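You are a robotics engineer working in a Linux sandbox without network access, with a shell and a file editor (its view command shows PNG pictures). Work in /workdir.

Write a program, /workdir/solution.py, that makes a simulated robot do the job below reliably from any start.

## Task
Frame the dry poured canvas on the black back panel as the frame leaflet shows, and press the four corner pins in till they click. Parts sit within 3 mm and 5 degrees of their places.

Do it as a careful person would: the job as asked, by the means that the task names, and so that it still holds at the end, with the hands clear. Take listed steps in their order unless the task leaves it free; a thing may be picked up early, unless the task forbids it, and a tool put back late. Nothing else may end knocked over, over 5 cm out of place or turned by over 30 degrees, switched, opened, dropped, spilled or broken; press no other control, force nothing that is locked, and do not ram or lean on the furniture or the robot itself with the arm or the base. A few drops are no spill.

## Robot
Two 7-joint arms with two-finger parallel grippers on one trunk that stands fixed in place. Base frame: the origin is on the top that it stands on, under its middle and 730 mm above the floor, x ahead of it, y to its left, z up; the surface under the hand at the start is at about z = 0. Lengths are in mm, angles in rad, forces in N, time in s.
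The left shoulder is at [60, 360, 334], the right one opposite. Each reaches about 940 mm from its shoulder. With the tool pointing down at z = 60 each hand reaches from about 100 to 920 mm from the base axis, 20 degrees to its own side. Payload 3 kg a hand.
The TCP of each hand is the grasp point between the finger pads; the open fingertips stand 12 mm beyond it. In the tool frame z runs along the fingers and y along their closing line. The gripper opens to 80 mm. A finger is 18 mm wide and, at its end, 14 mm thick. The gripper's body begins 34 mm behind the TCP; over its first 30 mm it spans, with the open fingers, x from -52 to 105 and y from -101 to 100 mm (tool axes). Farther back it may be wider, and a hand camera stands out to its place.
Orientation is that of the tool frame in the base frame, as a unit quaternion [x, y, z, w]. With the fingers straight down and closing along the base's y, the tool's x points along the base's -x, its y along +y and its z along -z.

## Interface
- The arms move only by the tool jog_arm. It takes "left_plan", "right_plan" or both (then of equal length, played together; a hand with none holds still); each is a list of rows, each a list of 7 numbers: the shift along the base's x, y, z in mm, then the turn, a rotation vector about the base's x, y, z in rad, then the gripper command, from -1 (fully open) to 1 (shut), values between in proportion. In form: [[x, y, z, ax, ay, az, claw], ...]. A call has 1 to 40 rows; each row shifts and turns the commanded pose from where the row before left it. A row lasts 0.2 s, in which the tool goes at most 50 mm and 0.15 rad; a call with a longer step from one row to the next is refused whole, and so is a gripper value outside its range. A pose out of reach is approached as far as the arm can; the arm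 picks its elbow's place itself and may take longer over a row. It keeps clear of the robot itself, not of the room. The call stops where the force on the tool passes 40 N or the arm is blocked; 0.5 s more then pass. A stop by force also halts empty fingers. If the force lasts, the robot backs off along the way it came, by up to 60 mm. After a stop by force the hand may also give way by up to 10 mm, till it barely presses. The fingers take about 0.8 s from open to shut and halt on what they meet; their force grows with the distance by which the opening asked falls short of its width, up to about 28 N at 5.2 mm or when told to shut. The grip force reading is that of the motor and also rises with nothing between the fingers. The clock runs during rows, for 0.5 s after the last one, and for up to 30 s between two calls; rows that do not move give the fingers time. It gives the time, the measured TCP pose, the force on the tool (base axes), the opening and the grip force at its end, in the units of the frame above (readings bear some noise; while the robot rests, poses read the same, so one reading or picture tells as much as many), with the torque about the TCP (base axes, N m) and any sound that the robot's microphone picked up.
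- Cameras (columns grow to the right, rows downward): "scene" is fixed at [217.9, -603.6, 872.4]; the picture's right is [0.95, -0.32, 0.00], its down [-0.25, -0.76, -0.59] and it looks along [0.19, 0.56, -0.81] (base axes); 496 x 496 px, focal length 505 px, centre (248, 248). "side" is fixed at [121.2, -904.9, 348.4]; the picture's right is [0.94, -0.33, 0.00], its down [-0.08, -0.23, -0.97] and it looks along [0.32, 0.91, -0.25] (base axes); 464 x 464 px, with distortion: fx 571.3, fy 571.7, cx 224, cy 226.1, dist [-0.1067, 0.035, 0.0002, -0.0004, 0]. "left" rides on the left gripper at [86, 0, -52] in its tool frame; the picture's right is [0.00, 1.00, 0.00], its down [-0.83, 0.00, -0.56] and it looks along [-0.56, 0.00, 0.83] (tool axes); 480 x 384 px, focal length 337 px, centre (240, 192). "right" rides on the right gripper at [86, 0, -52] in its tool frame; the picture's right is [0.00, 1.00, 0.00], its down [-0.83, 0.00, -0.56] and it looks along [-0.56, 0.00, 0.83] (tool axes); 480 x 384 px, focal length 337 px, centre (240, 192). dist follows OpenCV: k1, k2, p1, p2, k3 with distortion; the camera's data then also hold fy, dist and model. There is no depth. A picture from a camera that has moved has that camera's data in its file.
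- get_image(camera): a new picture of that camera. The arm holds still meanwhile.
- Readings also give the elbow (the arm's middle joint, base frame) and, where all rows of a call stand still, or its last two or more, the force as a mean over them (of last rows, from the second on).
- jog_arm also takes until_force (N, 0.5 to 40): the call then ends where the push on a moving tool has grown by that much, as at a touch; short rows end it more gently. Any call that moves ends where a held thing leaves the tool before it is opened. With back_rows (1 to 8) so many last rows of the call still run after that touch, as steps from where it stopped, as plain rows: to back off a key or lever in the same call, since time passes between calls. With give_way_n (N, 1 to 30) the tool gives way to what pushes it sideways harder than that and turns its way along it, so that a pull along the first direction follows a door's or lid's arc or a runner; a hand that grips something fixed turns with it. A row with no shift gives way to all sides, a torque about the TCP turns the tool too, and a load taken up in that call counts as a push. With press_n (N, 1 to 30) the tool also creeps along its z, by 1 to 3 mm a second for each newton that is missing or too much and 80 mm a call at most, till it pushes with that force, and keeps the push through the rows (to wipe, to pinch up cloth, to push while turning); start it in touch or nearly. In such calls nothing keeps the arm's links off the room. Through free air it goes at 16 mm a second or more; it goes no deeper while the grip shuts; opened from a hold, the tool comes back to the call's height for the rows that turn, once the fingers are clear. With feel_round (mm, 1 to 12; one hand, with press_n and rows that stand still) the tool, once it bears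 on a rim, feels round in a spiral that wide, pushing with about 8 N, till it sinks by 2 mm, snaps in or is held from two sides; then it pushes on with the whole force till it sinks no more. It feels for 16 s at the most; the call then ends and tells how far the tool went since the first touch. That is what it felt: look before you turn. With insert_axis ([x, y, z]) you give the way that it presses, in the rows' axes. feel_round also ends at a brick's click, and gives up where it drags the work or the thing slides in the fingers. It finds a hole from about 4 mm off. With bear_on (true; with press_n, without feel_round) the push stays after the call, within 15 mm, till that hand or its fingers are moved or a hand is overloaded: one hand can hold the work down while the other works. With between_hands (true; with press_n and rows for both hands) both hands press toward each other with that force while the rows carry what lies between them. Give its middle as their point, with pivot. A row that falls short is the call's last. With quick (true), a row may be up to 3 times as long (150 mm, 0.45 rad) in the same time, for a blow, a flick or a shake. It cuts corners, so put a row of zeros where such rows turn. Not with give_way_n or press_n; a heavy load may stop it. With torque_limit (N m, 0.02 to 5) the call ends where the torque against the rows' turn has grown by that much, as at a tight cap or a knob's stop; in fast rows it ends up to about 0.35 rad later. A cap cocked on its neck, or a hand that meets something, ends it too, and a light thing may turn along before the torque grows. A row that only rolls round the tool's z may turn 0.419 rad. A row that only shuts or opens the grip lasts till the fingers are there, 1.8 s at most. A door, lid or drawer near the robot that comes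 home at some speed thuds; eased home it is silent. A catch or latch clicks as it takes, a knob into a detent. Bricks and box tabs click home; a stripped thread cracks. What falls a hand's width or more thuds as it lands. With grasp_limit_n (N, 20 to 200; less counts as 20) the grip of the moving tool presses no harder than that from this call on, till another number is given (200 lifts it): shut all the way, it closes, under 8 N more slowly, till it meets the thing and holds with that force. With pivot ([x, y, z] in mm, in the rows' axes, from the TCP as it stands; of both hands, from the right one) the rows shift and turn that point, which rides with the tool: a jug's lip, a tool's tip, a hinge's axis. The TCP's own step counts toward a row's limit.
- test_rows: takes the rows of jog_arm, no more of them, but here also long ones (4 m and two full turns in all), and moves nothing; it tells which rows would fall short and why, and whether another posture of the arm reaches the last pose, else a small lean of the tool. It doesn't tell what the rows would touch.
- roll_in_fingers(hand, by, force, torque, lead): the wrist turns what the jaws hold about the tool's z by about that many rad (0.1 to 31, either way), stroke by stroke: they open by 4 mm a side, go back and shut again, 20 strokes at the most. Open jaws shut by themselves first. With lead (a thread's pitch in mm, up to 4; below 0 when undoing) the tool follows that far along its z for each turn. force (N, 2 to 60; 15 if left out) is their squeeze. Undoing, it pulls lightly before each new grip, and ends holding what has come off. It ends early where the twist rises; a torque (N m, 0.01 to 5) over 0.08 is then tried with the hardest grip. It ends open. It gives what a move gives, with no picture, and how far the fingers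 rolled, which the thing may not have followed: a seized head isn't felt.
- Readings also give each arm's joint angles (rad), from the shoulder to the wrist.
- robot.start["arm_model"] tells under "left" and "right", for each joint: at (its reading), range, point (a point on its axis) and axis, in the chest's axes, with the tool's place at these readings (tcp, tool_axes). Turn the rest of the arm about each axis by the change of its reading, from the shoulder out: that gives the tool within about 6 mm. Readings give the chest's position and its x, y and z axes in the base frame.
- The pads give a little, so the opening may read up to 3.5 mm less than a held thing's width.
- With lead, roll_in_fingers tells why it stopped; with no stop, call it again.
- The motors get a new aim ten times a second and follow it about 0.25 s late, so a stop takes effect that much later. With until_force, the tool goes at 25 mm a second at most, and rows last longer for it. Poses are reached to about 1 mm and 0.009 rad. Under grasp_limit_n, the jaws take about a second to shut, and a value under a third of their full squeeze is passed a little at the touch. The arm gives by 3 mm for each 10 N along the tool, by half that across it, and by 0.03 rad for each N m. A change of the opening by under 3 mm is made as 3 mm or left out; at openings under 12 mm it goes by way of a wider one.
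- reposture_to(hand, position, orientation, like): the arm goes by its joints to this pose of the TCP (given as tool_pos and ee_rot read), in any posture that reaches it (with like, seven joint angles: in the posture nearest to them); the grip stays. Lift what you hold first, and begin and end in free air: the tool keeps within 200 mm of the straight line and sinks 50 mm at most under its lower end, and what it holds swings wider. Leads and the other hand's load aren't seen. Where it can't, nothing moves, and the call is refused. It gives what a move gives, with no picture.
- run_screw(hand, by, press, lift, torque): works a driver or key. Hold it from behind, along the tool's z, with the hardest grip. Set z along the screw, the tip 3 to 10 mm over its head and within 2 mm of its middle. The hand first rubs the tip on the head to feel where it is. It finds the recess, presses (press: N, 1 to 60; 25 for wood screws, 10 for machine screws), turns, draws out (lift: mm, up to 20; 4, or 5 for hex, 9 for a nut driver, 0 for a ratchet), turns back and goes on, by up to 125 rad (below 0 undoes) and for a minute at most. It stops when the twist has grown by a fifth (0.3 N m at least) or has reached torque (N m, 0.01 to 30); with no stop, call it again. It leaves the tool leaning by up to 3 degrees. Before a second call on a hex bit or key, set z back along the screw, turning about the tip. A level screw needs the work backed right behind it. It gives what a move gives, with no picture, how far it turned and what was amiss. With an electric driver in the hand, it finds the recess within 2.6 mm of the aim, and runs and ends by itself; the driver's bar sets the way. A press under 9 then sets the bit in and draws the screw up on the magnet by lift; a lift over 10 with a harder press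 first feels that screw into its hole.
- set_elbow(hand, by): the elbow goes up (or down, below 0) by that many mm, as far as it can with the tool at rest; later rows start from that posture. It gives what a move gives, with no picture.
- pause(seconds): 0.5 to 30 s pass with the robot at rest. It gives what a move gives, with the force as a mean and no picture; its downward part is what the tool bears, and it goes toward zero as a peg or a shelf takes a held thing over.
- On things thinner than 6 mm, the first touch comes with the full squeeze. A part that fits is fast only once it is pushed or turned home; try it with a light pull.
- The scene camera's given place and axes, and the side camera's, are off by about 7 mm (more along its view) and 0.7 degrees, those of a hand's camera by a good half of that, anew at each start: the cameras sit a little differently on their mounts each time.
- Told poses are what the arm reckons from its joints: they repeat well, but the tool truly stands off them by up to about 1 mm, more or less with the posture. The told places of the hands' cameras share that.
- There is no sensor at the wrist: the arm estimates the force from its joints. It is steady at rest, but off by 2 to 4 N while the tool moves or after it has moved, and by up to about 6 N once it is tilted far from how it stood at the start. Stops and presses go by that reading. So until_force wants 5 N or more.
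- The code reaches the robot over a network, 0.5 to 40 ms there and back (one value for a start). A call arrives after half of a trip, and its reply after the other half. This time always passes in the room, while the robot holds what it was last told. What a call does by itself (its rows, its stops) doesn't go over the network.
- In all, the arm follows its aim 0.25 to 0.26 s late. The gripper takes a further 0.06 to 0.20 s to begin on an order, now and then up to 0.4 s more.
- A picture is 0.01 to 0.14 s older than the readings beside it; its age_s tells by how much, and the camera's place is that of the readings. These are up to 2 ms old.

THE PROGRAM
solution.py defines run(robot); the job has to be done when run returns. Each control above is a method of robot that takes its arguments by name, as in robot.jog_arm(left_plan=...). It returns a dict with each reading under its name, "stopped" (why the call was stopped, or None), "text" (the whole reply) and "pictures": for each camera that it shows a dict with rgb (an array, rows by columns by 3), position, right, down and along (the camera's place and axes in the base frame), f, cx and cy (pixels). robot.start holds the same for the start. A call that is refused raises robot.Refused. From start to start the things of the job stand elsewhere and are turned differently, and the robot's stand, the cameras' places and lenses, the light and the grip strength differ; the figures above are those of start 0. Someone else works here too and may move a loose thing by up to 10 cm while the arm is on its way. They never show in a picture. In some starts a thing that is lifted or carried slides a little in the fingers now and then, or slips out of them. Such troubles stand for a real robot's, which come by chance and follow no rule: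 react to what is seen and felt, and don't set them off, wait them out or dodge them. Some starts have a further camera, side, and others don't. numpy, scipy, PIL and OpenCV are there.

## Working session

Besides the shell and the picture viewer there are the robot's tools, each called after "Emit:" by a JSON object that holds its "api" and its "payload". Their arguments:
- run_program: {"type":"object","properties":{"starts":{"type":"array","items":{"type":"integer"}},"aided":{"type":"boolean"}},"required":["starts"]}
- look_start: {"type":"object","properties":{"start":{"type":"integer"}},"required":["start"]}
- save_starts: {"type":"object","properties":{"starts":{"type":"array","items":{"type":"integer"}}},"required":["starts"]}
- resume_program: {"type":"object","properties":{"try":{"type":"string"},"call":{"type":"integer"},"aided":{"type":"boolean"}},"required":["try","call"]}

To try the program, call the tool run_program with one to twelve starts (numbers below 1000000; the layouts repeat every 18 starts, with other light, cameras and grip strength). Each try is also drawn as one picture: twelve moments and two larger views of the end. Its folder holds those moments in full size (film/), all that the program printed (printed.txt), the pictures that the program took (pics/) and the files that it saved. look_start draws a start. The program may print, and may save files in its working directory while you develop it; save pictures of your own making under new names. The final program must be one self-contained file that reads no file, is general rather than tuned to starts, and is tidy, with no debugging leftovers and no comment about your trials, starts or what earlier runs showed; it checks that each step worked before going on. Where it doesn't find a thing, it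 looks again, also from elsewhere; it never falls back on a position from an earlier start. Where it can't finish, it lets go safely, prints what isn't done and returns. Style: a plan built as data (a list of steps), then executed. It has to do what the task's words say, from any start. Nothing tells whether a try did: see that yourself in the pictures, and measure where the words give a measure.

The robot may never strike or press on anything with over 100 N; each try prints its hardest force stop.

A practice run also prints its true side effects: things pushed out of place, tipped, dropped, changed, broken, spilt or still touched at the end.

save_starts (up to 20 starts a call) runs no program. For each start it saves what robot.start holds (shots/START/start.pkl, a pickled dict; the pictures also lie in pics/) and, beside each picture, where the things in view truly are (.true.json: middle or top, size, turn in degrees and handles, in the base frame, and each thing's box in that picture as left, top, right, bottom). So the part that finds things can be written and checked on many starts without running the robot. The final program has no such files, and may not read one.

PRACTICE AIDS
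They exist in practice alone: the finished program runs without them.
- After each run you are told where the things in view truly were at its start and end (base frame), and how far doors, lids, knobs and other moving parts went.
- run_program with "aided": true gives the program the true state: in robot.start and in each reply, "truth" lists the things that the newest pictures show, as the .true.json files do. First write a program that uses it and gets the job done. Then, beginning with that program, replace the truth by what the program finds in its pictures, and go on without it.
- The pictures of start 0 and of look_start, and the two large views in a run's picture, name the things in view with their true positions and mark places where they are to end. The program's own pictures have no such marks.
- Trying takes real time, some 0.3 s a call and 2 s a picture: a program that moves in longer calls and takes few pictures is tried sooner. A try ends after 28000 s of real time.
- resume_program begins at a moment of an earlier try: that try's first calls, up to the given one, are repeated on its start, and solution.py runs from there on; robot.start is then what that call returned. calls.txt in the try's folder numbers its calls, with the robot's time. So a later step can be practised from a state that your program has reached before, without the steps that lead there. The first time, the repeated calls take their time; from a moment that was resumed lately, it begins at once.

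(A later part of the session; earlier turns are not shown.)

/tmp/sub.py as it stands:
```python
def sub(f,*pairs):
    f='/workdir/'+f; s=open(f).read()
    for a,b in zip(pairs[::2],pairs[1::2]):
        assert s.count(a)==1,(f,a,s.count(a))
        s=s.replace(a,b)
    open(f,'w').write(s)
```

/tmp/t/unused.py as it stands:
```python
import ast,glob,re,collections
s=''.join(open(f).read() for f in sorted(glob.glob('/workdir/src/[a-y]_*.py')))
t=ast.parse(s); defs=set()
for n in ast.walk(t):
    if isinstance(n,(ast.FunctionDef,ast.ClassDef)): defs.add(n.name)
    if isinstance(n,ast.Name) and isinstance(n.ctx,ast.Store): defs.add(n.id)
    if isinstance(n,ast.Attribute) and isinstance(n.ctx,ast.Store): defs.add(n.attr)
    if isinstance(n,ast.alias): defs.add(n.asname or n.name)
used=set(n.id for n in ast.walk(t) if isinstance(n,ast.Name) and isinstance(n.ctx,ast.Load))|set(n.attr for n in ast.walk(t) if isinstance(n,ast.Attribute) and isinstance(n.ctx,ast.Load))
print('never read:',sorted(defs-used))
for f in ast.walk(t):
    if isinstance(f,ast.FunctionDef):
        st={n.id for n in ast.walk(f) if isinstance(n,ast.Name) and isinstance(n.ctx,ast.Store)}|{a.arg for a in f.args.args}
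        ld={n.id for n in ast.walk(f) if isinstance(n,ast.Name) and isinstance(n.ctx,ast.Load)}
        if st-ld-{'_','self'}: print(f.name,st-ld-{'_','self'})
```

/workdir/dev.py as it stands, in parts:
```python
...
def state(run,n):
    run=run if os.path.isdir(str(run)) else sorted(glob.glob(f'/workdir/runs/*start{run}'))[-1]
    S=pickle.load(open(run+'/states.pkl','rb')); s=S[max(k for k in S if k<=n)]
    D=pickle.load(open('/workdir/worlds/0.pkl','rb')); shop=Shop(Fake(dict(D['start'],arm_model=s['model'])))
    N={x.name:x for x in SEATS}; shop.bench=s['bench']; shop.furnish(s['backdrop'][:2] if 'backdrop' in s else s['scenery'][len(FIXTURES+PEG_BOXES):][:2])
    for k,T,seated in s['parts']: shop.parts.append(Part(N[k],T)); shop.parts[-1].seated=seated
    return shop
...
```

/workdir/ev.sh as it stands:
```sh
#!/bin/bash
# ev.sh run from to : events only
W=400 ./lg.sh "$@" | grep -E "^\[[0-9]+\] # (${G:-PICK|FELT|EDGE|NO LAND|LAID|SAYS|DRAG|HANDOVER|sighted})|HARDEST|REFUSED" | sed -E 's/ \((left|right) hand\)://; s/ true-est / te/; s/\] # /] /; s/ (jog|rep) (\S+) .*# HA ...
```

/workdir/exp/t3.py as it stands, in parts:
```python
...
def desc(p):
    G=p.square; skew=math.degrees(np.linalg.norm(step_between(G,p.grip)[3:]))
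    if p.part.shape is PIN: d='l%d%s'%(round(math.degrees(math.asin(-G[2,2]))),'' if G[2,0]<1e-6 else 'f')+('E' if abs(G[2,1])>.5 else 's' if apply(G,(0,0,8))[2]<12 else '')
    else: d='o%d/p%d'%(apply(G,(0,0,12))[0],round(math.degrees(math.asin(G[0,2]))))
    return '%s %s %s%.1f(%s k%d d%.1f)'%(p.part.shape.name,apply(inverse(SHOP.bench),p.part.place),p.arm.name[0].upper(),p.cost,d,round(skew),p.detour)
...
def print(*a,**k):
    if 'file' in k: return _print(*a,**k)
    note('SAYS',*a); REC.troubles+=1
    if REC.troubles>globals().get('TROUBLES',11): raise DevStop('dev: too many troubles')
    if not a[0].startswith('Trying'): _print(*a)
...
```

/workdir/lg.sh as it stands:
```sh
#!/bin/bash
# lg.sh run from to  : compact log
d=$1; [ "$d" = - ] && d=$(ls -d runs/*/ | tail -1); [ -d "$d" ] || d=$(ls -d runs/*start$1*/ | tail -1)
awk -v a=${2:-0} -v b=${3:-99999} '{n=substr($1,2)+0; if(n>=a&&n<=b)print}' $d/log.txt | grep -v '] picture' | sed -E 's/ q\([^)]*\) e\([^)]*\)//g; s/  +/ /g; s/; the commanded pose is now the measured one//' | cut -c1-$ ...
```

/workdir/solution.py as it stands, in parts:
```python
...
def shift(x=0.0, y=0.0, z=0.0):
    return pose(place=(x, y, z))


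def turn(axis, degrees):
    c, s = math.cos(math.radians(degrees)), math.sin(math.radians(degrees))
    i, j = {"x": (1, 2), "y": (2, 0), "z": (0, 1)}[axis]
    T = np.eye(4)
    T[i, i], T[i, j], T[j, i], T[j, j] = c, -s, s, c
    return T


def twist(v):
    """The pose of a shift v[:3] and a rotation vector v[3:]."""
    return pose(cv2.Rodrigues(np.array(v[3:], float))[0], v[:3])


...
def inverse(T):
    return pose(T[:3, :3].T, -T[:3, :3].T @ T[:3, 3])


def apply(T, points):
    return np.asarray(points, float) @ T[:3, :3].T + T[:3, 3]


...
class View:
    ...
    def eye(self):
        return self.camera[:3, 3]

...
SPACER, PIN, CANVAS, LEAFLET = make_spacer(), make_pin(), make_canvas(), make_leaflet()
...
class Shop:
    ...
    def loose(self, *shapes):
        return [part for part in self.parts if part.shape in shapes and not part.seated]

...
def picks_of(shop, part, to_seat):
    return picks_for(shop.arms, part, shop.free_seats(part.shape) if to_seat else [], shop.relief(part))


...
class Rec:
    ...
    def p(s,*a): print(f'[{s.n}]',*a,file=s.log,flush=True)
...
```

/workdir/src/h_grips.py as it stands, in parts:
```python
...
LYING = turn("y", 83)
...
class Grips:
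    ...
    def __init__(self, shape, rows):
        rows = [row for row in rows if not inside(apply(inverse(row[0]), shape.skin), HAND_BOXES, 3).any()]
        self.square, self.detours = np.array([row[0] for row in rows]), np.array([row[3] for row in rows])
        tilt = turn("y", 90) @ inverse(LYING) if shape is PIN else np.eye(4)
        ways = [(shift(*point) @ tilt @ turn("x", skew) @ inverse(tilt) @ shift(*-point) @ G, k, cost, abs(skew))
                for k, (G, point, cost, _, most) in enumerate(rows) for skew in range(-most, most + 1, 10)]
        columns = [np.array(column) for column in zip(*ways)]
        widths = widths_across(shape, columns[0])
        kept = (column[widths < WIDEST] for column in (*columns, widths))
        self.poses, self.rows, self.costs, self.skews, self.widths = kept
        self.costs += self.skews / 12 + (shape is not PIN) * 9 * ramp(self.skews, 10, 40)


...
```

```bash
cd /workdir; python3 - <<'E'
import sys; sys.path.insert(0,'/tmp')
from sub import sub
sub('src/h_grips.py','''        tilt = turn("y", 90) @ inverse(LYING) if shape is PIN else np.eye(4)
        ways = [(shift(*point) @ tilt @ turn("x", skew) @ inverse(tilt) @ shift(*-point) @ G, k, cost, abs(skew))
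''','''        axis = np.radians(LYING[2, :3] if shape is PIN else (1, 0, 0))
        ways = [(twist([*point, *skew * axis]) @ shift(*-point) @ G, k, cost, abs(skew))
''')
E
cat > /tmp/t/a.py <<'E'
from dev import *
shop=state('runs/048_start442',1560)
pin=min(shop.loose(PIN),key=lambda p:math.dist(apply(inverse(shop.bench),p.place),(175,106,6)))
t=time.time(); print([desc(p) for p in itertools.islice(picks_of(shop,pin,True),4)],time.time()-t)
E
./py /tmp/t/a.py; awk 'length>110' src/*.py; python3 /tmp/t/unused.py; ./mk.sh exp/t3.py; python3 -c "
import ast;ast.parse(open('solution.py').read())"; cp -r src /tmp/src_049
```

```text
['R13.6(l7s k50 d4.0)', 'L13.8(l7s k50 d4.0)', 'R14.0(l7s k40 d4.0)', 'L14.1(l7s k40 d4.0)'] 0.560004472732544
never read: ['_', '__init__', 'run']
black {'blue', 'red'}
```

Emit:
{"api": "run_program", "payload": {"starts": [433,435,437,439,441,443,445,447,449], "aided": true}}

```text
start 433: the program ran to its end; ended at 2178 s after 1070 calls; force stops 0; side effects: none; picture: runs/049_start433/film.png
truly, at the start (base frame, mm): canvas spacer middle [293.0, -332.0, 25.0], turned -90.0 degrees; canvas spacer middle [198.0, -288.0, 23.0], turned 34.0 degrees; dry poured canvas middle [413.0, -332.0, 51.0], turned -90.0 degrees; lower frame rail middle [419.0, 104.0, 29.0], turned -15.0 degrees; upper frame rail middle [353.0, 171.0, 29.0], turned 0.0 degrees; lower frame rail middle [421.0, 249.0, 29.0], turned 3.0 degrees; upper frame rail middle [353.0, 287.0, 29.0], turned 0.0 degrees; corner pin middle [195.0, -38.0, 12.0], turned 177.0 degrees; corner pin middle [477.0, -188.0, 17.0], turned 60.0 degrees; corner pin middle [181.0, -426.0, 6.0], turned 65.0 degrees; corner pin middle [369.0, -234.0, 17.0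], turned -106.0 degrees; frame leaflet middle [645.0, -95.0, 133.0], turned -92.0 degrees; folded purple paint shirt middle [339.0, -557.0, 31.0], turned -89.0 degrees; folded teal paint shirt middle [338.0, -565.0, 10.0], turned -91.0 degrees; framing board middle [353.0, -52.0, 28.0], turned -90.0 degrees; back panel middle [353.0, -52.0, 21.0], turned -90.0 degrees
truly, at the end (base frame, mm): canvas spacer middle [391.0, -52.0, 34.0], turned -90.0 degrees; canvas spacer middle [314.0, -52.0, 34.0], turned -90.0 degrees; dry poured canvas middle [353.0, -52.0, 46.0], turned -90.0 degrees; lower frame rail middle [419.0, 104.0, 29.0], turned -15.0 degrees; upper frame rail middle [353.0, 171.0, 29.0], turned 0.0 degrees; lower frame rail middle [294.0, -455.0, 23.0], turned -174.0 degrees; upper frame rail middle [353.0, 287.0, 29.0], turned 0.0 degrees; corner pin middle [195.0, -38.0, 12.0], turned 178.0 degrees; corner pin middle [264.0, 229.0, 17.0], turned 94.0 degrees; corner pin middle [181.0, -426.0, 6.0], turned 65.0 degrees; corner pin middle [263.0, -280.0, 17.0], turned -160.0 degrees; back panel middle [353.0, -52.0, 21.0], turned -90.0 degrees; framing board middle [353.0, -52.0, 28.0], turned -90.0 degrees; frame leaflet middle [645.0, -95.0, 133.0], turned -92.0 degrees
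dev: out of time

start 435: the program ran to its end; ended at 1634 s after 1187 calls; force stops 0; side effects: none; picture: runs/049_start435/film.png
truly, at the start (base frame, mm): canvas spacer middle [293.0, -332.0, 25.0], turned -90.0 degrees; canvas spacer middle [218.0, -262.0, 25.0], turned 101.0 degrees; dry poured canvas middle [413.0, -332.0, 51.0], turned -90.0 degrees; lower frame rail middle [353.0, 113.0, 29.0], turned 0.0 degrees; upper frame rail middle [492.0, -23.0, 29.0], turned 86.0 degrees; lower frame rail middle [353.0, 229.0, 29.0], turned 0.0 degrees; upper frame rail middle [285.0, 303.0, 29.0], turned 168.0 degrees; corner pin middle [211.0, -152.0, 17.0], turned 155.0 degrees; corner pin middle [373.0, -185.0, 17.0], turned -82.0 degrees; corner pin middle [399.0, -233.0, 17.0], turned -70.0 degrees; corner pin middle [536.0, -170.0, 5.0], turned 171.0 degrees; frame leaflet middle [643.0, 26.0, 133.0], turned -90.0 degrees; back panel middle [353.0, -52.0, 21.0], turned -90.0 degrees; folded purple paint shirt middle [339.0, -557.0, 31.0], turned -89.0 degrees; framing board middle [353.0, -52.0, 28.0], turned -90.0 degrees; folded teal paint shirt middle [338.0, -565.0, 10.0], turned -91.0 degrees
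truly, at the end (base frame, mm): canvas spacer middle [393.0, -52.0, 34.0], turned -90.0 degrees; canvas spacer middle [315.0, -52.0, 34.0], turned 90.0 degrees; dry poured canvas middle [356.0, -52.0, 46.0], turned -90.0 degrees; lower frame rail middle [444.0, -52.0, 38.0], turned 90.0 degrees; upper frame rail middle [354.0, -142.0, 38.0], turned -180.0 degrees; lower frame rail middle [264.0, -52.0, 38.0], turned 90.0 degrees; upper frame rail middle [354.0, 37.0, 38.0], turned 0.0 degrees; corner pin middle [264.0, 38.0, 40.0], turned -90.0 degrees; corner pin middle [444.0, 38.0, 40.0], turned -16.0 degrees; corner pin middle [264.0, -142.0, 40.0], turned 87.0 degrees; corner pin middle [444.0, -142.0, 40.0], turned 106.0 degrees
The canvas is framed.

start 437: the program ran to its end; ended at 1915 s after 1359 calls; force stops 0; side effects: none; picture: runs/049_start437/film.png
truly, at the start (base frame, mm): canvas spacer middle [293.0, -332.0, 25.0], turned -90.0 degrees; canvas spacer middle [271.0, -185.0, 25.0], turned 179.0 degrees; dry poured canvas middle [413.0, -332.0, 51.0], turned -90.0 degrees; lower frame rail middle [238.0, 136.0, 29.0], turned 169.0 degrees; upper frame rail middle [258.0, 74.0, 29.0], turned 179.0 degrees; lower frame rail middle [392.0, 226.0, 29.0], turned -3.0 degrees; upper frame rail middle [303.0, 287.0, 29.0], turned -6.0 degrees; corner pin middle [209.0, 20.0, 15.0], turned 154.0 degrees; corner pin middle [232.0, -215.0, 17.0], turned 85.0 degrees; corner pin middle [185.0, -353.0, 5.0], turned 163.0 degrees; corner pin middle [478.0, -17.0, 21.0], turned 41.0 degrees; frame leaflet middle [630.0, -40.0, 133.0], turned -88.0 degrees; back panel middle [353.0, -52.0, 21.0], turned -90.0 degrees; framing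 board middle [353.0, -52.0, 28.0], turned -90.0 degrees; folded purple paint shirt middle [339.0, -557.0, 31.0], turned -89.0 degrees; folded teal paint shirt middle [338.0, -565.0, 10.0], turned -91.0 degrees
truly, at the end (base frame, mm): canvas spacer middle [314.0, -51.0, 34.0], turned 89.0 degrees; canvas spacer middle [392.0, -52.0, 34.0], turned 89.0 degrees; dry poured canvas middle [355.0, -51.0, 46.0], turned -90.0 degrees; lower frame rail middle [263.0, -50.0, 38.0], turned -91.0 degrees; upper frame rail middle [352.0, -142.0, 38.0], turned 179.0 degrees; lower frame rail middle [443.0, -53.0, 38.0], turned 89.0 degrees; upper frame rail middle [355.0, 39.0, 38.0], turned 179.0 degrees; corner pin middle [442.0, -143.0, 40.0], turned 61.0 degrees; corner pin middle [445.0, 37.0, 40.0], turned 59.0 degrees; corner pin middle [262.0, -140.0, 39.0], turned 163.0 degrees; corner pin middle [265.0, 40.0, 40.0], turned -180.0 degrees
The canvas is framed.

start 439: the program ran to its end; ended at 1502 s after 1101 calls; force stops 1, the hardest at 40 N; side effects: none; picture: runs/049_start439/film.png
truly, at the start (base frame, mm): canvas spacer middle [243.0, -232.0, 25.0], turned -90.0 degrees; canvas spacer middle [188.0, -232.0, 25.0], turned -90.0 degrees; dry poured canvas middle [363.0, -232.0, 51.0], turned -90.0 degrees; lower frame rail middle [364.0, 181.0, 29.0], turned -178.0 degrees; upper frame rail middle [342.0, 274.0, 29.0], turned 173.0 degrees; lower frame rail middle [303.0, 329.0, 29.0], turned 0.0 degrees; upper frame rail middle [303.0, 387.0, 29.0], turned 0.0 degrees; corner pin middle [181.0, -87.0, 17.0], turned 148.0 degrees; corner pin middle [157.0, 10.0, 15.0], turned 154.0 degrees; corner pin middle [147.0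, -227.0, 12.0], turned -152.0 degrees; corner pin middle [455.0, -58.0, 12.0], turned 40.0 degrees; frame leaflet middle [595.0, 41.0, 133.0], turned -90.0 degrees; framing board middle [303.0, 48.0, 28.0], turned -90.0 degrees; back panel middle [303.0, 48.0, 21.0], turned -90.0 degrees; folded purple paint shirt middle [289.0, -457.0, 31.0], turned -89.0 degrees; yellow paint shirt middle [319.0, 571.0, 36.0], its own corners (two of the hem, then the upper outer ends) [[323.0, 492.0, 5.0], [315.0, 564.0, 5.0], [417.0, 620.0, 5.0], [242.0, 516.0, 5.0]], the middle of its top edge [342.0, 655.0, 9.0], 20% lying open
truly, at the end (base frame, mm): canvas spacer middle [459.0, 30.0, 13.0], turned 90.0 degrees; canvas spacer middle [263.0, 47.0, 34.0], turned -90.0 degrees; dry poured canvas middle [363.0, -232.0, 51.0], turned -90.0 degrees; lower frame rail middle [364.0, 181.0, 29.0], turned -178.0 degrees; upper frame rail middle [342.0, 274.0, 29.0], turned 173.0 degrees; lower frame rail middle [303.0, 329.0, 29.0], turned 0.0 degrees; upper frame rail middle [303.0, 387.0, 29.0], turned 0.0 degrees; corner pin middle [181.0, -87.0, 17.0], turned 148.0 degrees; corner pin middle [153.0, 12.0, 12.0], turned 145.0 degrees; corner pin middle [146.0, -226.0, 12.0], turned 165.0 degrees; corner pin middle [455.0, -58.0, 12.0], turned 42.0 degrees
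Giving up: it was tried too often. Not done: set the two spacers on their pegs; lay the canvas on the spacers; move pins out of the frame's way; set the two lower rails on their pegs; set the two upper rails across them; press the four corner pins in; check the finished frame; take the hands clear.

start 441: the program ran to its end; ended at 1828 s after 1238 calls; force stops 1, the hardest at 40 N; side effects: none; picture: runs/049_start441/film.png
truly, at the start (base frame, mm): canvas spacer middle [258.0, -243.0, 25.0], turned 30.0 degrees; canvas spacer middle [225.0, -72.0, 25.0], turned 89.0 degrees; dry poured canvas middle [413.0, -232.0, 51.0], turned -90.0 degrees; lower frame rail middle [399.0, 218.0, 29.0], turned -2.0 degrees; upper frame rail middle [353.0, 271.0, 29.0], turned 0.0 degrees; lower frame rail middle [353.0, 329.0, 29.0], turned 0.0 degrees; upper frame rail middle [353.0, 387.0, 29.0], turned 0.0 degrees; corner pin middle [216.0, -307.0, 17.0], turned 101.0 degrees; corner pin middle [220.0, 148.0, 17.0], turned -99.0 degrees; corner pin middle [474.0, -98.0, 17.0], turned 80.0 degrees; corner pin middle [375.0, -338.0, 12.0], turned -93.0 degrees; frame leaflet middle [638.0, 135.0, 133.0], turned -91.0 degrees; folded purple paint shirt middle [339.0, -457.0, 31.0], turned -89.0 degrees; yellow paint shirt middle [369.0, 571.0, 36.0], its own corners (two of the hem, then the upper outer ends) [[373.0, 492.0, 5.0], [365.0, 564.0, 5.0], [467.0, 620.0, 5.0], [292.0, 516.0, 5.0]], the middle of its top edge [392.0, 655.0, 9.0], 20% lying open; framing board middle [353.0, 48.0, 28.0], turned -90.0 degrees; back panel middle [353.0, 48.0, 21.0], turned -90.0 degrees
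truly, at the end (base frame, mm): canvas spacer middle [315.0, 49.0, 34.0], turned -91.0 degrees; canvas spacer middle [392.0, 48.0, 34.0], turned -90.0 degrees; dry poured canvas middle [354.0, 48.0, 46.0], turned -90.0 degrees; lower frame rail middle [263.0, 49.0, 38.0], turned -91.0 degrees; upper frame rail middle [353.0, -42.0, 38.0], turned 0.0 degrees; lower frame rail middle [444.0, 48.0, 38.0], turned 89.0 degrees; upper frame rail middle [355.0, 139.0, 38.0], turned 0.0 degrees; corner pin middle [263.0, -41.0, 39.0], turned -91.0 degrees; corner pin middle [444.0, 138.0, 39.0], turned 117.0 degrees; corner pin middle [264.0, 139.0, 40.0], turned 59.0 degrees; corner pin middle [443.0, -42.0, 40.0], turned -60.0 degrees
The canvas is framed.

start 443: the program ran to its end; ended at 2169 s after 1106 calls; force stops 0; side effects: none; picture: runs/049_start443/film.png
truly, at the start (base frame, mm): canvas spacer middle [243.0, -282.0, 25.0], turned -90.0 degrees; canvas spacer middle [188.0, -282.0, 25.0], turned -90.0 degrees; dry poured canvas middle [363.0, -282.0, 51.0], turned -90.0 degrees; lower frame rail middle [303.0, 163.0, 29.0], turned 0.0 degrees; upper frame rail middle [303.0, 221.0, 29.0], turned 0.0 degrees; lower frame rail middle [303.0, 279.0, 29.0], turned 0.0 degrees; upper frame rail middle [303.0, 337.0, 29.0], turned 0.0 degrees; corner pin middle [446.0, 10.0, 16.0], turned 30.0 degrees; corner pin middle [140.0, -242.0, 5.0], turned 173.0 degrees; corner pin middle [231.0, -120.0, 17.0], turned 47.0 degrees; corner pin middle [378.0, -160.0, 40.0], turned -90.0 degrees; frame leaflet middle [592.0, -27.0, 133.0], turned -90.0 degrees; folded purple paint shirt middle [289.0, -507.0, 31.0], turned -89.0 degrees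; folded teal paint shirt middle [288.0, -515.0, 10.0], turned -91.0 degrees; back panel middle [303.0, -2.0, 21.0], turned -90.0 degrees; framing board middle [303.0, -2.0, 28.0], turned -90.0 degrees
truly, at the end (base frame, mm): canvas spacer middle [342.0, -2.0, 34.0], turned 90.0 degrees; canvas spacer middle [351.0, -196.0, 22.0], turned 4.0 degrees; dry poured canvas middle [363.0, -282.0, 51.0], turned -90.0 degrees; lower frame rail middle [303.0, 163.0, 29.0], turned 0.0 degrees; upper frame rail middle [303.0, 221.0, 29.0], turned 0.0 degrees; lower frame rail middle [303.0, 279.0, 29.0], turned 0.0 degrees; upper frame rail middle [303.0, 337.0, 29.0], turned 0.0 degrees; corner pin middle [446.0, 10.0, 16.0], turned 32.0 degrees; corner pin middle [140.0, -242.0, 5.0], turned 173.0 degrees; corner pin middle [231.0, -120.0, 17.0], turned 47.0 degrees; corner pin middle [378.0, -160.0, 40.0], turned -90.0 degrees
Giving up: the spacer is nowhere to be seen. Not done: set the two spacers on their pegs; lay the canvas on the spacers; move pins out of the frame's way; set the two lower rails on their pegs; set the two upper rails across them; press the four corner pins in; check the finished frame; take the hands clear.

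start 445: the program ran to its end; ended at 1692 s after 1212 calls; force stops 0; side effects: none; picture: runs/049_start445/film.png
truly, at the start (base frame, mm): canvas spacer middle [293.0, -282.0, 25.0], turned -90.0 degrees; canvas spacer middle [212.0, -299.0, 25.0], turned -92.0 degrees; dry poured canvas middle [413.0, -282.0, 51.0], turned -90.0 degrees; lower frame rail middle [353.0, 163.0, 29.0], turned 0.0 degrees; upper frame rail middle [353.0, 221.0, 29.0], turned 0.0 degrees; lower frame rail middle [353.0, 279.0, 29.0], turned 0.0 degrees; upper frame rail middle [318.0, 375.0, 29.0], turned -1.0 degrees; corner pin middle [266.0, 127.0, 17.0], turned -68.0 degrees; corner pin middle [201.0, 74.0, 13.0], turned -152.0 degrees; corner pin middle [511.0, 14.0, 5.0], turned -44.0 degrees; corner pin middle [447.0, -123.0, 17.0], turned -39.0 degrees; frame leaflet middle [643.0, 26.0, 133.0], turned -91.0 degrees; back panel middle [353.0, -2.0, 21.0], turned -90.0 degrees; framing board middle [353.0, -2.0, 28.0], turned -90.0 degrees; yellow paint shirt middle [369.0, 521.0, 36.0], its own corners (two of the hem, then the upper outer ends) [[373.0, 442.0, 5.0], [365.0, 514.0, 5.0], [467.0, 570.0, 5.0], [292.0, 466.0, 5.0]], the middle of its top edge [392.0, 605.0, 9.0], 20% lying open; laundry tray middle [378.0, 518.0, 25.0], turned 0.0 degrees
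truly, at the end (base frame, mm): canvas spacer middle [393.0, -1.0, 34.0], turned -90.0 degrees; canvas spacer middle [315.0, -2.0, 34.0], turned 90.0 degrees; dry poured canvas middle [355.0, -1.0, 46.0], turned -90.0 degrees; lower frame rail middle [264.0, -2.0, 38.0], turned -90.0 degrees; upper frame rail middle [353.0, 88.0, 38.0], turned 0.0 degrees; lower frame rail middle [444.0, -1.0, 38.0], turned 91.0 degrees; upper frame rail middle [355.0, -92.0, 38.0], turned -179.0 degrees; corner pin middle [443.0, 89.0, 40.0], turned -76.0 degrees; corner pin middle [264.0, -92.0, 39.0], turned 89.0 degrees; corner pin middle [263.0, 88.0, 40.0], turned 76.0 degrees; corner pin middle [444.0, -91.0, 40.0], turned 101.0 degrees
The canvas is framed.

start 447: the program ran to its end; ended at 1574 s after 1131 calls; force stops 1, the hardest at 40 N; side effects: none; picture: runs/049_start447/film.png
truly, at the start (base frame, mm): canvas spacer middle [293.0, -332.0, 25.0], turned -90.0 degrees; canvas spacer middle [238.0, -332.0, 25.0], turned -90.0 degrees; dry poured canvas middle [413.0, -332.0, 51.0], turned -90.0 degrees; lower frame rail middle [373.0, 122.0, 29.0], turned -1.0 degrees; upper frame rail middle [353.0, 171.0, 29.0], turned 0.0 degrees; lower frame rail middle [353.0, 229.0, 29.0], turned 0.0 degrees; upper frame rail middle [353.0, 287.0, 29.0], turned 0.0 degrees; corner pin middle [273.0, -438.0, 12.0], turned -88.0 degrees; corner pin middle [223.0, -172.0, 17.0], turned 148.0 degrees; corner pin middle [170.0, -319.0, 5.0], turned -17.0 degrees; corner pin middle [489.0, -87.0, 17.0], turned -26.0 degrees; frame leaflet middle [611.0, -137.0, 133.0], turned -90.0 degrees; back panel middle [353.0, -52.0, 21.0], turned -90.0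 degrees; folded purple paint shirt middle [339.0, -557.0, 31.0], turned -89.0 degrees; framing board middle [353.0, -52.0, 28.0], turned -90.0 degrees; folded teal paint shirt middle [338.0, -565.0, 10.0], turned -91.0 degrees
truly, at the end (base frame, mm): canvas spacer middle [315.0, -52.0, 34.0], turned -91.0 degrees; canvas spacer middle [393.0, -53.0, 34.0], turned -90.0 degrees; dry poured canvas middle [355.0, -52.0, 46.0], turned -91.0 degrees; lower frame rail middle [264.0, -52.0, 38.0], turned -90.0 degrees; upper frame rail middle [354.0, 38.0, 38.0], turned 0.0 degrees; lower frame rail middle [444.0, -52.0, 38.0], turned 90.0 degrees; upper frame rail middle [355.0, -142.0, 38.0], turned 180.0 degrees; corner pin middle [444.0, -142.0, 40.0], turned 75.0 degrees; corner pin middle [444.0, 38.0, 40.0], turned 104.0 degrees; corner pin middle [264.0, -143.0, 40.0], turned -29.0 degrees; corner pin middle [264.0, 37.0, 40.0], turned 45.0 degrees
The canvas is framed.

start 449: the program ran to its end; ended at 2287 s after 1184 calls; force stops 0; side effects: none; picture: runs/049_start449/film.png
truly, at the start (base frame, mm): canvas spacer middle [242.0, -340.0, 25.0], turned 77.0 degrees; canvas spacer middle [188.0, -332.0, 25.0], turned -90.0 degrees; dry poured canvas middle [363.0, -332.0, 51.0], turned -90.0 degrees; lower frame rail middle [364.0, 86.0, 29.0], turned 179.0 degrees; upper frame rail middle [234.0, 135.0, 29.0], turned -4.0 degrees; lower frame rail middle [263.0, 216.0, 29.0], turned -4.0 degrees; upper frame rail middle [355.0, 293.0, 29.0], turned -175.0 degrees; corner pin middle [196.0, -186.0, 17.0], turned 169.0 degrees; corner pin middle [161.0, -47.0, 16.0], turned 173.0 degrees; corner pin middle [176.0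, -107.0, 17.0], turned -103.0 degrees; frame leaflet middle [586.0, -25.0, 133.0], turned -89.0 degrees; back panel middle [303.0, -52.0, 21.0], turned -90.0 degrees; framing board middle [303.0, -52.0, 28.0], turned -90.0 degrees
truly, at the end (base frame, mm): canvas spacer middle [342.0, -52.0, 34.0], turned 90.0 degrees; canvas spacer middle [254.0, -275.0, 49.0], turned -131.0 degrees; dry poured canvas middle [363.0, -332.0, 51.0], turned -90.0 degrees; lower frame rail middle [364.0, 86.0, 29.0], turned 179.0 degrees; upper frame rail middle [234.0, 135.0, 29.0], turned -4.0 degrees; lower frame rail middle [263.0, 216.0, 29.0], turned -4.0 degrees; upper frame rail middle [355.0, 293.0, 29.0], turned -175.0 degrees; corner pin middle [196.0, -186.0, 17.0], turned 169.0 degrees; corner pin middle [161.0, -46.0, 16.0], turned 130.0 degrees; corner pin middle [297.0, -190.0, 17.0], turned -109.0 degrees; corner pin middle [176.0, -107.0, 17.0], turned -103.0 degrees; folded purple paint shirt middle [289.0, -557.0, 31.0], turned -89.0 degrees; folded teal paint shirt middle [288.0, -565.0, 10.0], turned -91.0 degrees; framing board middle [303.0, -52.0, 28.0], turned -90.0 degrees; back panel middle [303.0, -52.0, 21.0], turned -90.0 degrees; frame leaflet middle [586.0, -25.0, 133.0], turned -89.0 degrees
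dev: out of time
```

```bash
cd /workdir; for s in 443 449; do echo == $s; G='SAYS|DRAG (devdrop|slide)|NO LAND|END|FELT.*False|EDGE None|HANDOVER|sighted spacer|inspect|PICK' W=135 ./ev.sh $s 70 | grep -v 'dev drop' | grep -v REFUSED | head -34; done
```

```text
== 443
[73] sighted spacer 0.86 [-115.3 -278.8 25.1] up 1.00
[73] sighted spacer 0.77 [ -60.9 -278.7 25.3] up 1.00
[84] inspect spacer 0.82 [-1.5 -1.4 -0.8 -4.2 0.1 0.2] te[-0.7 0.4 0.6] tilt 0 at [ -59.5 -280.2 24.4] misfit 281.1
[85] PICK spacer [ -59.5 -280.2 24.4] L2.7(o37/p0 k0 d0.3)
[98] DRAG devdrop spacer [ -59.9 -279.8 71.1]
[130] sighted spacer 0.82 [ -60. -279.6 25.7] up 1.00
[140] inspect spacer 0.92 [ 0.7 -1. -0.8 -3.2 -0.3 0.1] te[-1.2 -0.9 0.2] tilt 0 at [ -59.1 -278.9 24.8] misfit 279.7
[152] inspect spacer 0.87 [-0.8 0. -0.6 0.5 0.1 -0. ] te[-1.2 -0.1 0.8] tilt 0 at [ -59.1 -279.7 24.2] misfit 280.6
[153] PICK spacer [ -59.1 -279.7 24.2] L2.7(o37/p0 k0 d0.1)
[184] inspect spacer 0.86 [ 0.5 -0.6 -0.3 -0.6 -0.3 0.2] te[-0.7 0.8 0.8] tilt 0 at [39.4 -0.5 33.2] misfit 1.4
[192] inspect spacer 0.70 [-1.8 -1.1 -0.6 0.8 0.3 0.2] te[-1. 0.7 0.5] tilt 0 at [-114.2 -280.5 24.5] misfit 290.4
[193] PICK spacer [-114.2 -280.5 24.5] L6.0(o59/p-30 k0 d0.2)
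[209] DRAG devdrop spacer [ 53. -176.8 142.7]
[239] sighted spacer 0.39 [ 54.3 -190.7 56.4] up 0.13
[247] sighted spacer 0.42 [ 192.5 -193.9 39. ] up 0.02
[259] sighted spacer 0.35 [188.6 63.5 35.1] up 0.23
[268] sighted spacer 0.38 [-292.4 -256.2 33. ] up 0.18
[280] sighted spacer 0.38 [-303.4 277.6 33.9] up -0.09
[298] sighted spacer 0.69 [ 159.1 -111.8 21.8] up 0.66
[309] inspect spacer 0.16 [ 7. 2.1 -1.6 12.4 1.4 -0.1] te[-109. -89.1 0.2] tilt 90 at [ 156.7 -104.6 21.8] misfit 169.3
[309] sighted spacer 0.33 [ 192.5 -230.2 25.8] up 0.82
[320] sighted spacer 0.38 [ 6.4 387. 58. ] up 0.01
[330] sighted spacer 0.45 [ 45.5 -187.5 50.2] up 0.34
[338] sighted spacer 0.37 [ 26.4 -400.4 31.5] up 0.08
[346] sighted spacer 0.39 [ 180.1 -154.4 35.4] up 0.61
[357] sighted spacer 0.33 [191.4 105.1 34.4] up -0.04
[369] sighted spacer 0.37 [ -36.6 -394. 16.8] up 0.38
[381] sighted spacer 0.34 [-156.2 103.6 20.7] up 0.01
[389] sighted spacer 0.48 [ 7.2 389.4 64.4] up 0.09
[402] sighted spacer 0.36 [-156.3 -280.4 22.8] up 0.13
[411] sighted spacer 0.40 [ 53.7 -190.7 56.1] up 0.07
[420] sighted spacer 0.32 [173.1 -64.1 25. ] up 0.24
[435] sighted spacer 0.44 [-329.4 260.2 26.7] up -0.53
[448] sighted spacer 0.42 [ 140.6 -295.7 71. ] up -0.10
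== 449
[73] sighted spacer 0.89 [-115.3 -280.1 23.9] up 1.00
[73] sighted spacer 0.85 [ -61.3 -288. 24.1] up 1.00
[84] inspect spacer 0.86 [ 0.2 0.3 0.4 0. 0. -0.1] te[ 0.5 -0.7 0.5] tilt 0 at [ -61.5 -287.7 24.5] misfit 292.1
[87] DRAG slide 0 drag spacer [ -61.5 -287.7 24.5] [-6. 45.] left [ -61.4 -249.5 37. ] z [-0.3 0.1 -0.9] y [0.3 1. 0. ]
[116] inspect spacer 0.75 [-9.7 -3.4 0.1 0.1 0. 0.6] te[-0.1 -1. 0.4] tilt 0 at [ -65.9 -254.4 24.6] misfit 258.7
[117] PICK spacer [ -65.9 -254.4 24.6] L3.8(o37/p0 k0 d0.1)
[156] inspect spacer 0.87 [ 0.2 1.3 0.1 -0. 0.2 0. ] te[ 0.7 -0.8 0.4] tilt 0 at [38.7 0.2 33.6] misfit 1.4
[164] inspect spacer 0.89 [ 0.4 0.1 0.6 0.3 -0.4 -0.2] te[ 0.3 -0.7 0.5] tilt 0 at [-115.4 -279.7 24.5] misfit 289.8
[167] DRAG slide 0 drag spacer [-115.4 -279.7 24.5] [-26. 70.] left [-115.3 -213.1 25.1] z [-0. -0. -1.] y [ 0.7 -0.7 0. ]
[202] inspect spacer 0.88 [-5.1 -1.4 -0. 0.3 0.1 0. ] te[ 1. -0.6 0.5] tilt 0 at [-129. -244.8 24.5] misfit 260.6
[203] PICK spacer [-129. -244.8 24.5] L7.3(o58/p-10 k0 d0.6)
[221] DRAG devdrop spacer [ -57.6 -209.9 117.5]
[246] sighted spacer 0.54 [ -48.3 -221.7 45.6] up -0.59
[254] sighted spacer 0.53 [ 189.6 -103.5 40.1] up -0.13
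[263] sighted spacer 0.43 [ -68.6 -242.8 37.9] up 0.57
[275] sighted spacer 0.36 [-269.2 323.1 31. ] up -0.05
[283] sighted spacer 0.62 [ 63.8 383.5 64.8] up 0.14
[291] inspect spacer 0.03 [19.9 -2.8 1.9 15.3 0.6 0.4] te[ -43.9 -386.3 -30.3] tilt 0 at [ 83.9 385.6 64.3] misfit 466.8
[291] sighted spacer 0.42 [175.4 182.9 21.4] up 0.33
[307] sighted spacer 0.47 [135. -94.5 27.6] up 0.17
[318] sighted spacer 0.43 [ 155.6 -105.6 25. ] up -0.01
[327] sighted spacer 0.32 [-157.1 -165.5 21.4] up -0.02
[335] sighted spacer 0.42 [164.1 164.8 53.1] up -0.25
[359] sighted spacer 0.43 [ 17.1 -397.1 22.5] up -0.21
[369] sighted spacer 0.37 [ 6.4 389.8 66. ] up -0.08
[375] SAYS Trying again: the left arm has no clear way.
[404] sighted spacer 0.43 [ -50.9 -224.5 56.3] up -0.36
[418] sighted spacer 0.40 [ 264.5 -210.1 38.4] up 0.13
[430] sighted spacer 0.30 [-251.3 309.8 31.7] up 0.87
[439] sighted spacer 0.38 [172.1 87.7 28.9] up -0.16
[460] sighted spacer 0.46 [ -51.7 -221.2 53.7] up 0.25
[470] sighted spacer 0.40 [ -46. -418.7 69.1] up 0.96
[481] sighted spacer 0.30 [228.3 262.3 14.4] up -0.54
[494] sighted spacer 0.38 [-141.9 80. 23.7] up -0.12
```

```bash
cd /workdir; for s in 433 439; do echo == $s; G='SAYS|DRAG (devdrop|slide|stroke)|NO LAND|END|FELT.*False|EDGE None|HANDOVER|sighted lower|PICK' W=135 ./ev.sh $s 70 | grep -v 'dev drop' | grep -v REFUSED | head -36; done
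```

```text
== 433
[73] PICK spacer [ -60.5 -278.9 24.2] L1.2(o0/p0 k0 d0.1)
[119] PICK spacer [-155.1 -235.1 22.7] L2.4(o37/p0 k0 d0.2)
[136] NO LANDING
[242] PICK pin [ 16. -181.4 17.7] L6.3(l0E k0 d4.0)
[285] PICK pin [ 123.3 -136.7 17.5] R6.3(l12 k20 d4.0)
[333] DRAG stroke right way [ -1. 181.] ends [[149.0, -454.0, 0.0], [344.0, -454.0, 48.0]]
[345] PICK lower rail [ 69.4 300.2 28.1] R2.3(o-68/p40 k0 d4.0)
[361] DRAG devdrop lower rail [ -71.8 -402.2 78.8]
[389] sighted lower rail 0.31 [ -41. -390.1 22.5] up -0.33
[397] sighted lower rail 0.44 [ -32.4 -398.3 28.5] up 0.98
[438] sighted lower rail 0.49 [ -61.3 -397.9 19.5] up 0.01
[460] sighted lower rail 0.69 [ -54.9 -417.1 62.4] up 0.94
[468] sighted lower rail 0.33 [ -47.8 -398.1 21.1] up 0.23
[479] sighted lower rail 0.64 [-32.7 300.7 67.5] up 0.71
[487] sighted lower rail 0.31 [114.1 221. 59.9] up -0.10
[499] sighted lower rail 0.46 [ -61.8 -398.2 20.4] up 0.03
[542] sighted lower rail 0.33 [ 45.8 133.9 77.7] up 0.94
[552] sighted lower rail 0.37 [ -34.4 -400.8 31.8] up 0.97
[560] sighted lower rail 0.33 [ -62.7 -404. 20.3] up 0.99
[572] sighted lower rail 0.65 [-10.2 207.7 48.9] up 0.69
[585] sighted lower rail 0.39 [ 1.8 318.1 42. ] up 0.81
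[620] sighted lower rail 0.58 [ -59.8 -401.9 26.8] up 0.98
[633] DRAG stroke right way [ -1. 181.] ends [[343.0, -454.0, 48.0], [149.0, -454.0, 0.0]]
[643] PICK lower rail [ 66.6 155. 28.2] R2.7(o40/p-45 k0 d4.0)
[648] SAYS Trying again: the lower rail has been moved.
[678] sighted lower rail 0.90 [ 67. 156.2 28.5] up 1.00
[712] sighted lower rail 0.42 [ 71.5 196.3 52.5] up -0.23
[721] sighted lower rail 0.38 [ 80.2 179.5 56.6] up -0.26
[729] sighted lower rail 0.43 [ 18.3 220.3 72.4] up 0.97
[750] sighted lower rail 0.44 [ 55.7 124.3 49.4] up 0.72
[781] sighted lower rail 0.51 [ -43.6 -368.5 61.4] up 0.81
[789] sighted lower rail 0.50 [ -61.3 -401.6 32.1] up 0.97
[799] sighted lower rail 0.75 [ -59.2 -401.7 26.8] up 0.98
[816] SAYS Trying again: there is no way to take the pin.
[842] SAYS Trying again: there is no way to take the pin.
[870] SAYS Trying again: there is no way to take the pin.
== 439
[70] sighted lower rail 0.87 [ -0.1 280.5 28.6] up 1.00
[70] sighted lower rail 0.85 [ 60.9 132.5 29.4] up 1.00
[82] PICK spacer [ -60.1 -280. 24.3] L1.5(o20/p0 k0 d0.5)
[95] DRAG devdrop spacer [ -60. -279.1 72.2]
[147] PICK spacer [ -60. -279.2 24.5] L1.9(o0/p0 k0 d0.7)
[163] DRAG devdrop spacer [-40.6 0. 71.4]
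[214] PICK spacer [-69.6 13.8 31. ] R9.2(o33/p-25 k0 d8.0)
[241] HANDOVER True
[244] DRAG devdrop spacer [110.4 -0.6 213.2]
[298] PICK spacer [-114.8 -279.6 24.6] L3.9(o40/p15 k0 d0.0)
[348] DRAG slide 0 drag spacer [175.4 -11.1 12.3] [-15. 42.] right [184.1 -11.1 24.2] z [ 0.3 0. -1. ] y [0. 1. 0.]
[386] DRAG slide 0 drag spacer [159. 28.6 12.5] [ -0. -20.] left [159. -8.4 22.1] z [ 0. -0. -1.] y [0.3 1. 0. ]
[427] DRAG slide 0 drag spacer [159.8 11.5 12.3] [ -0. -20.] right [159.6 -55.1 13. ] z [ 0. 0. -1.] y [0. 1. 0.]
[465] DRAG slide 0 drag spacer [160. -6.7 12.5] [ 0. 20.] left [159.8 -43.7 22.1] z [ 0. 0. -1.] y [-0.3 1. 0. ]
[502] DRAG slide 0 drag spacer [159.3 12.6 12.4] [ -0. -20.] left [159.3 12.6 21.9] z [ 0. 0. -1.] y [-0.3 1. 0. ]
[540] DRAG slide 0 drag spacer [159.2 -5.4 12.6] [ -0. -20.] left [159. -42.4 22.3] z [ 0. -0. -1.] y [0.3 1. 0. ]
[581] DRAG slide 0 drag spacer [160.4 -24.9 12.7] [ 0. 20.] right [161.2 41.6 13.1] z [ 0. 0. -1.] y [0. 1. 0.]
[591] SAYS Trying again: the right arm stopped short (stopped in row 7 the force on the tool passed its limit at 40 N (the readings are
[620] DRAG slide 0 drag spacer [160.8 -13. 12.4] [ 0. 20.] left [161.3 24. 21.8] z [ 0. -0. -1.] y [0.3 1. 0. ]
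[659] DRAG slide 0 drag spacer [161.5 6. 12.6] [-7. 19.] left [161.8 43. 22.1] z [ 0. 0. -1.] y [-0.3 1. 0. ]
[697] DRAG slide 0 drag spacer [155.2 23.1 12.5] [ -0. -20.] left [162.5 27.3 25.1] z [ 0.3 0.2 -0.9] y [ 0.5 -0.9 0. ]
[738] DRAG slide 0 drag spacer [155.2 4.1 12.4] [ -0. -20.] left [162.4 -28.7 25.1] z [ 0.3 0.2 -0.9] y [ 0.5 -0.9 0. ]
[783] DRAG slide 0 drag spacer [155.3 -15.3 12.7] [ 0. 20.] right [163.2 -84.1 16.5] z [ 0.3 -0.1 -0.9] y [-0.3 -1. 0. ]
[823] DRAG slide 0 drag spacer [155.9 2.7 12.6] [ -0. -20.] left [163.7 -61.7 16.4] z [ 0.3 0.1 -0.9] y [ 0.3 -1. 0. ]
[868] DRAG slide 0 drag spacer [155.5 -17.1 12.5] [ 0. 20.] right [163.7 -19.3 25.2] z [ 0.3 -0.1 -0.9] y [-0.3 -1. 0. ]
[908] DRAG slide 0 drag spacer [155.1 2. 12.5] [ -0. -20.] left [163.7 66.4 15.9] z [ 0.3 -0.1 -0.9] y [-0.3 -1. 0. ]
[948] DRAG slide 0 drag spacer [155.1 -18.5 12.7] [ 0. 20.] right [162.7 14.3 25.1] z [ 0.3 -0.2 -0.9] y [-0.5 -0.9 0. ]
[992] DRAG slide 0 drag spacer [154.9 0.5 12.4] [ -0. -20.] right [163.5 37.5 24.9] z [ 0.3 -0. -0.9] y [-0. -1. 0.]
[1032] DRAG slide 0 drag spacer [155.1 -18.6 12.5] [ 0. 20.] left [162.1 -59.6 26. ] z [ 0.4 -0.2 -0.9] y [0.5 0.9 0. ]
[1068] DRAG slide 0 drag spacer [155.8 0. 12.5] [ -0. -20.] left [162.9 -4.1 25.8] z [ 0.4 -0.2 -0.9] y [0.5 0.9 0. ]
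[1099] SAYS Giving up: it was tried too often. Not done: set the two spacers on their pegs; lay the canvas on the spacers; move pins ou
[1099] END cpu 361 real 1756
```

```bash
cd /workdir && ls && wc -l src/*.py && diff -r src /tmp/src_049 && echo same
```

```text
dev.py
dry.py
ev.sh
exp
explore_head.py
lg.sh
lq.sh
mk.sh
montage.py
old
pics
py
runs
shots
show.py
solution.py
src
start0
v
worlds
   112 src/a_geometry.py
   357 src/b_vision.py
   140 src/c_model.py
   208 src/d_find.py
   247 src/e_arm.py
   159 src/f_room.py
   193 src/g_shop.py
   222 src/h_grips.py
   687 src/i_skills.py
   233 src/k_job.py
  2558 total
same
```

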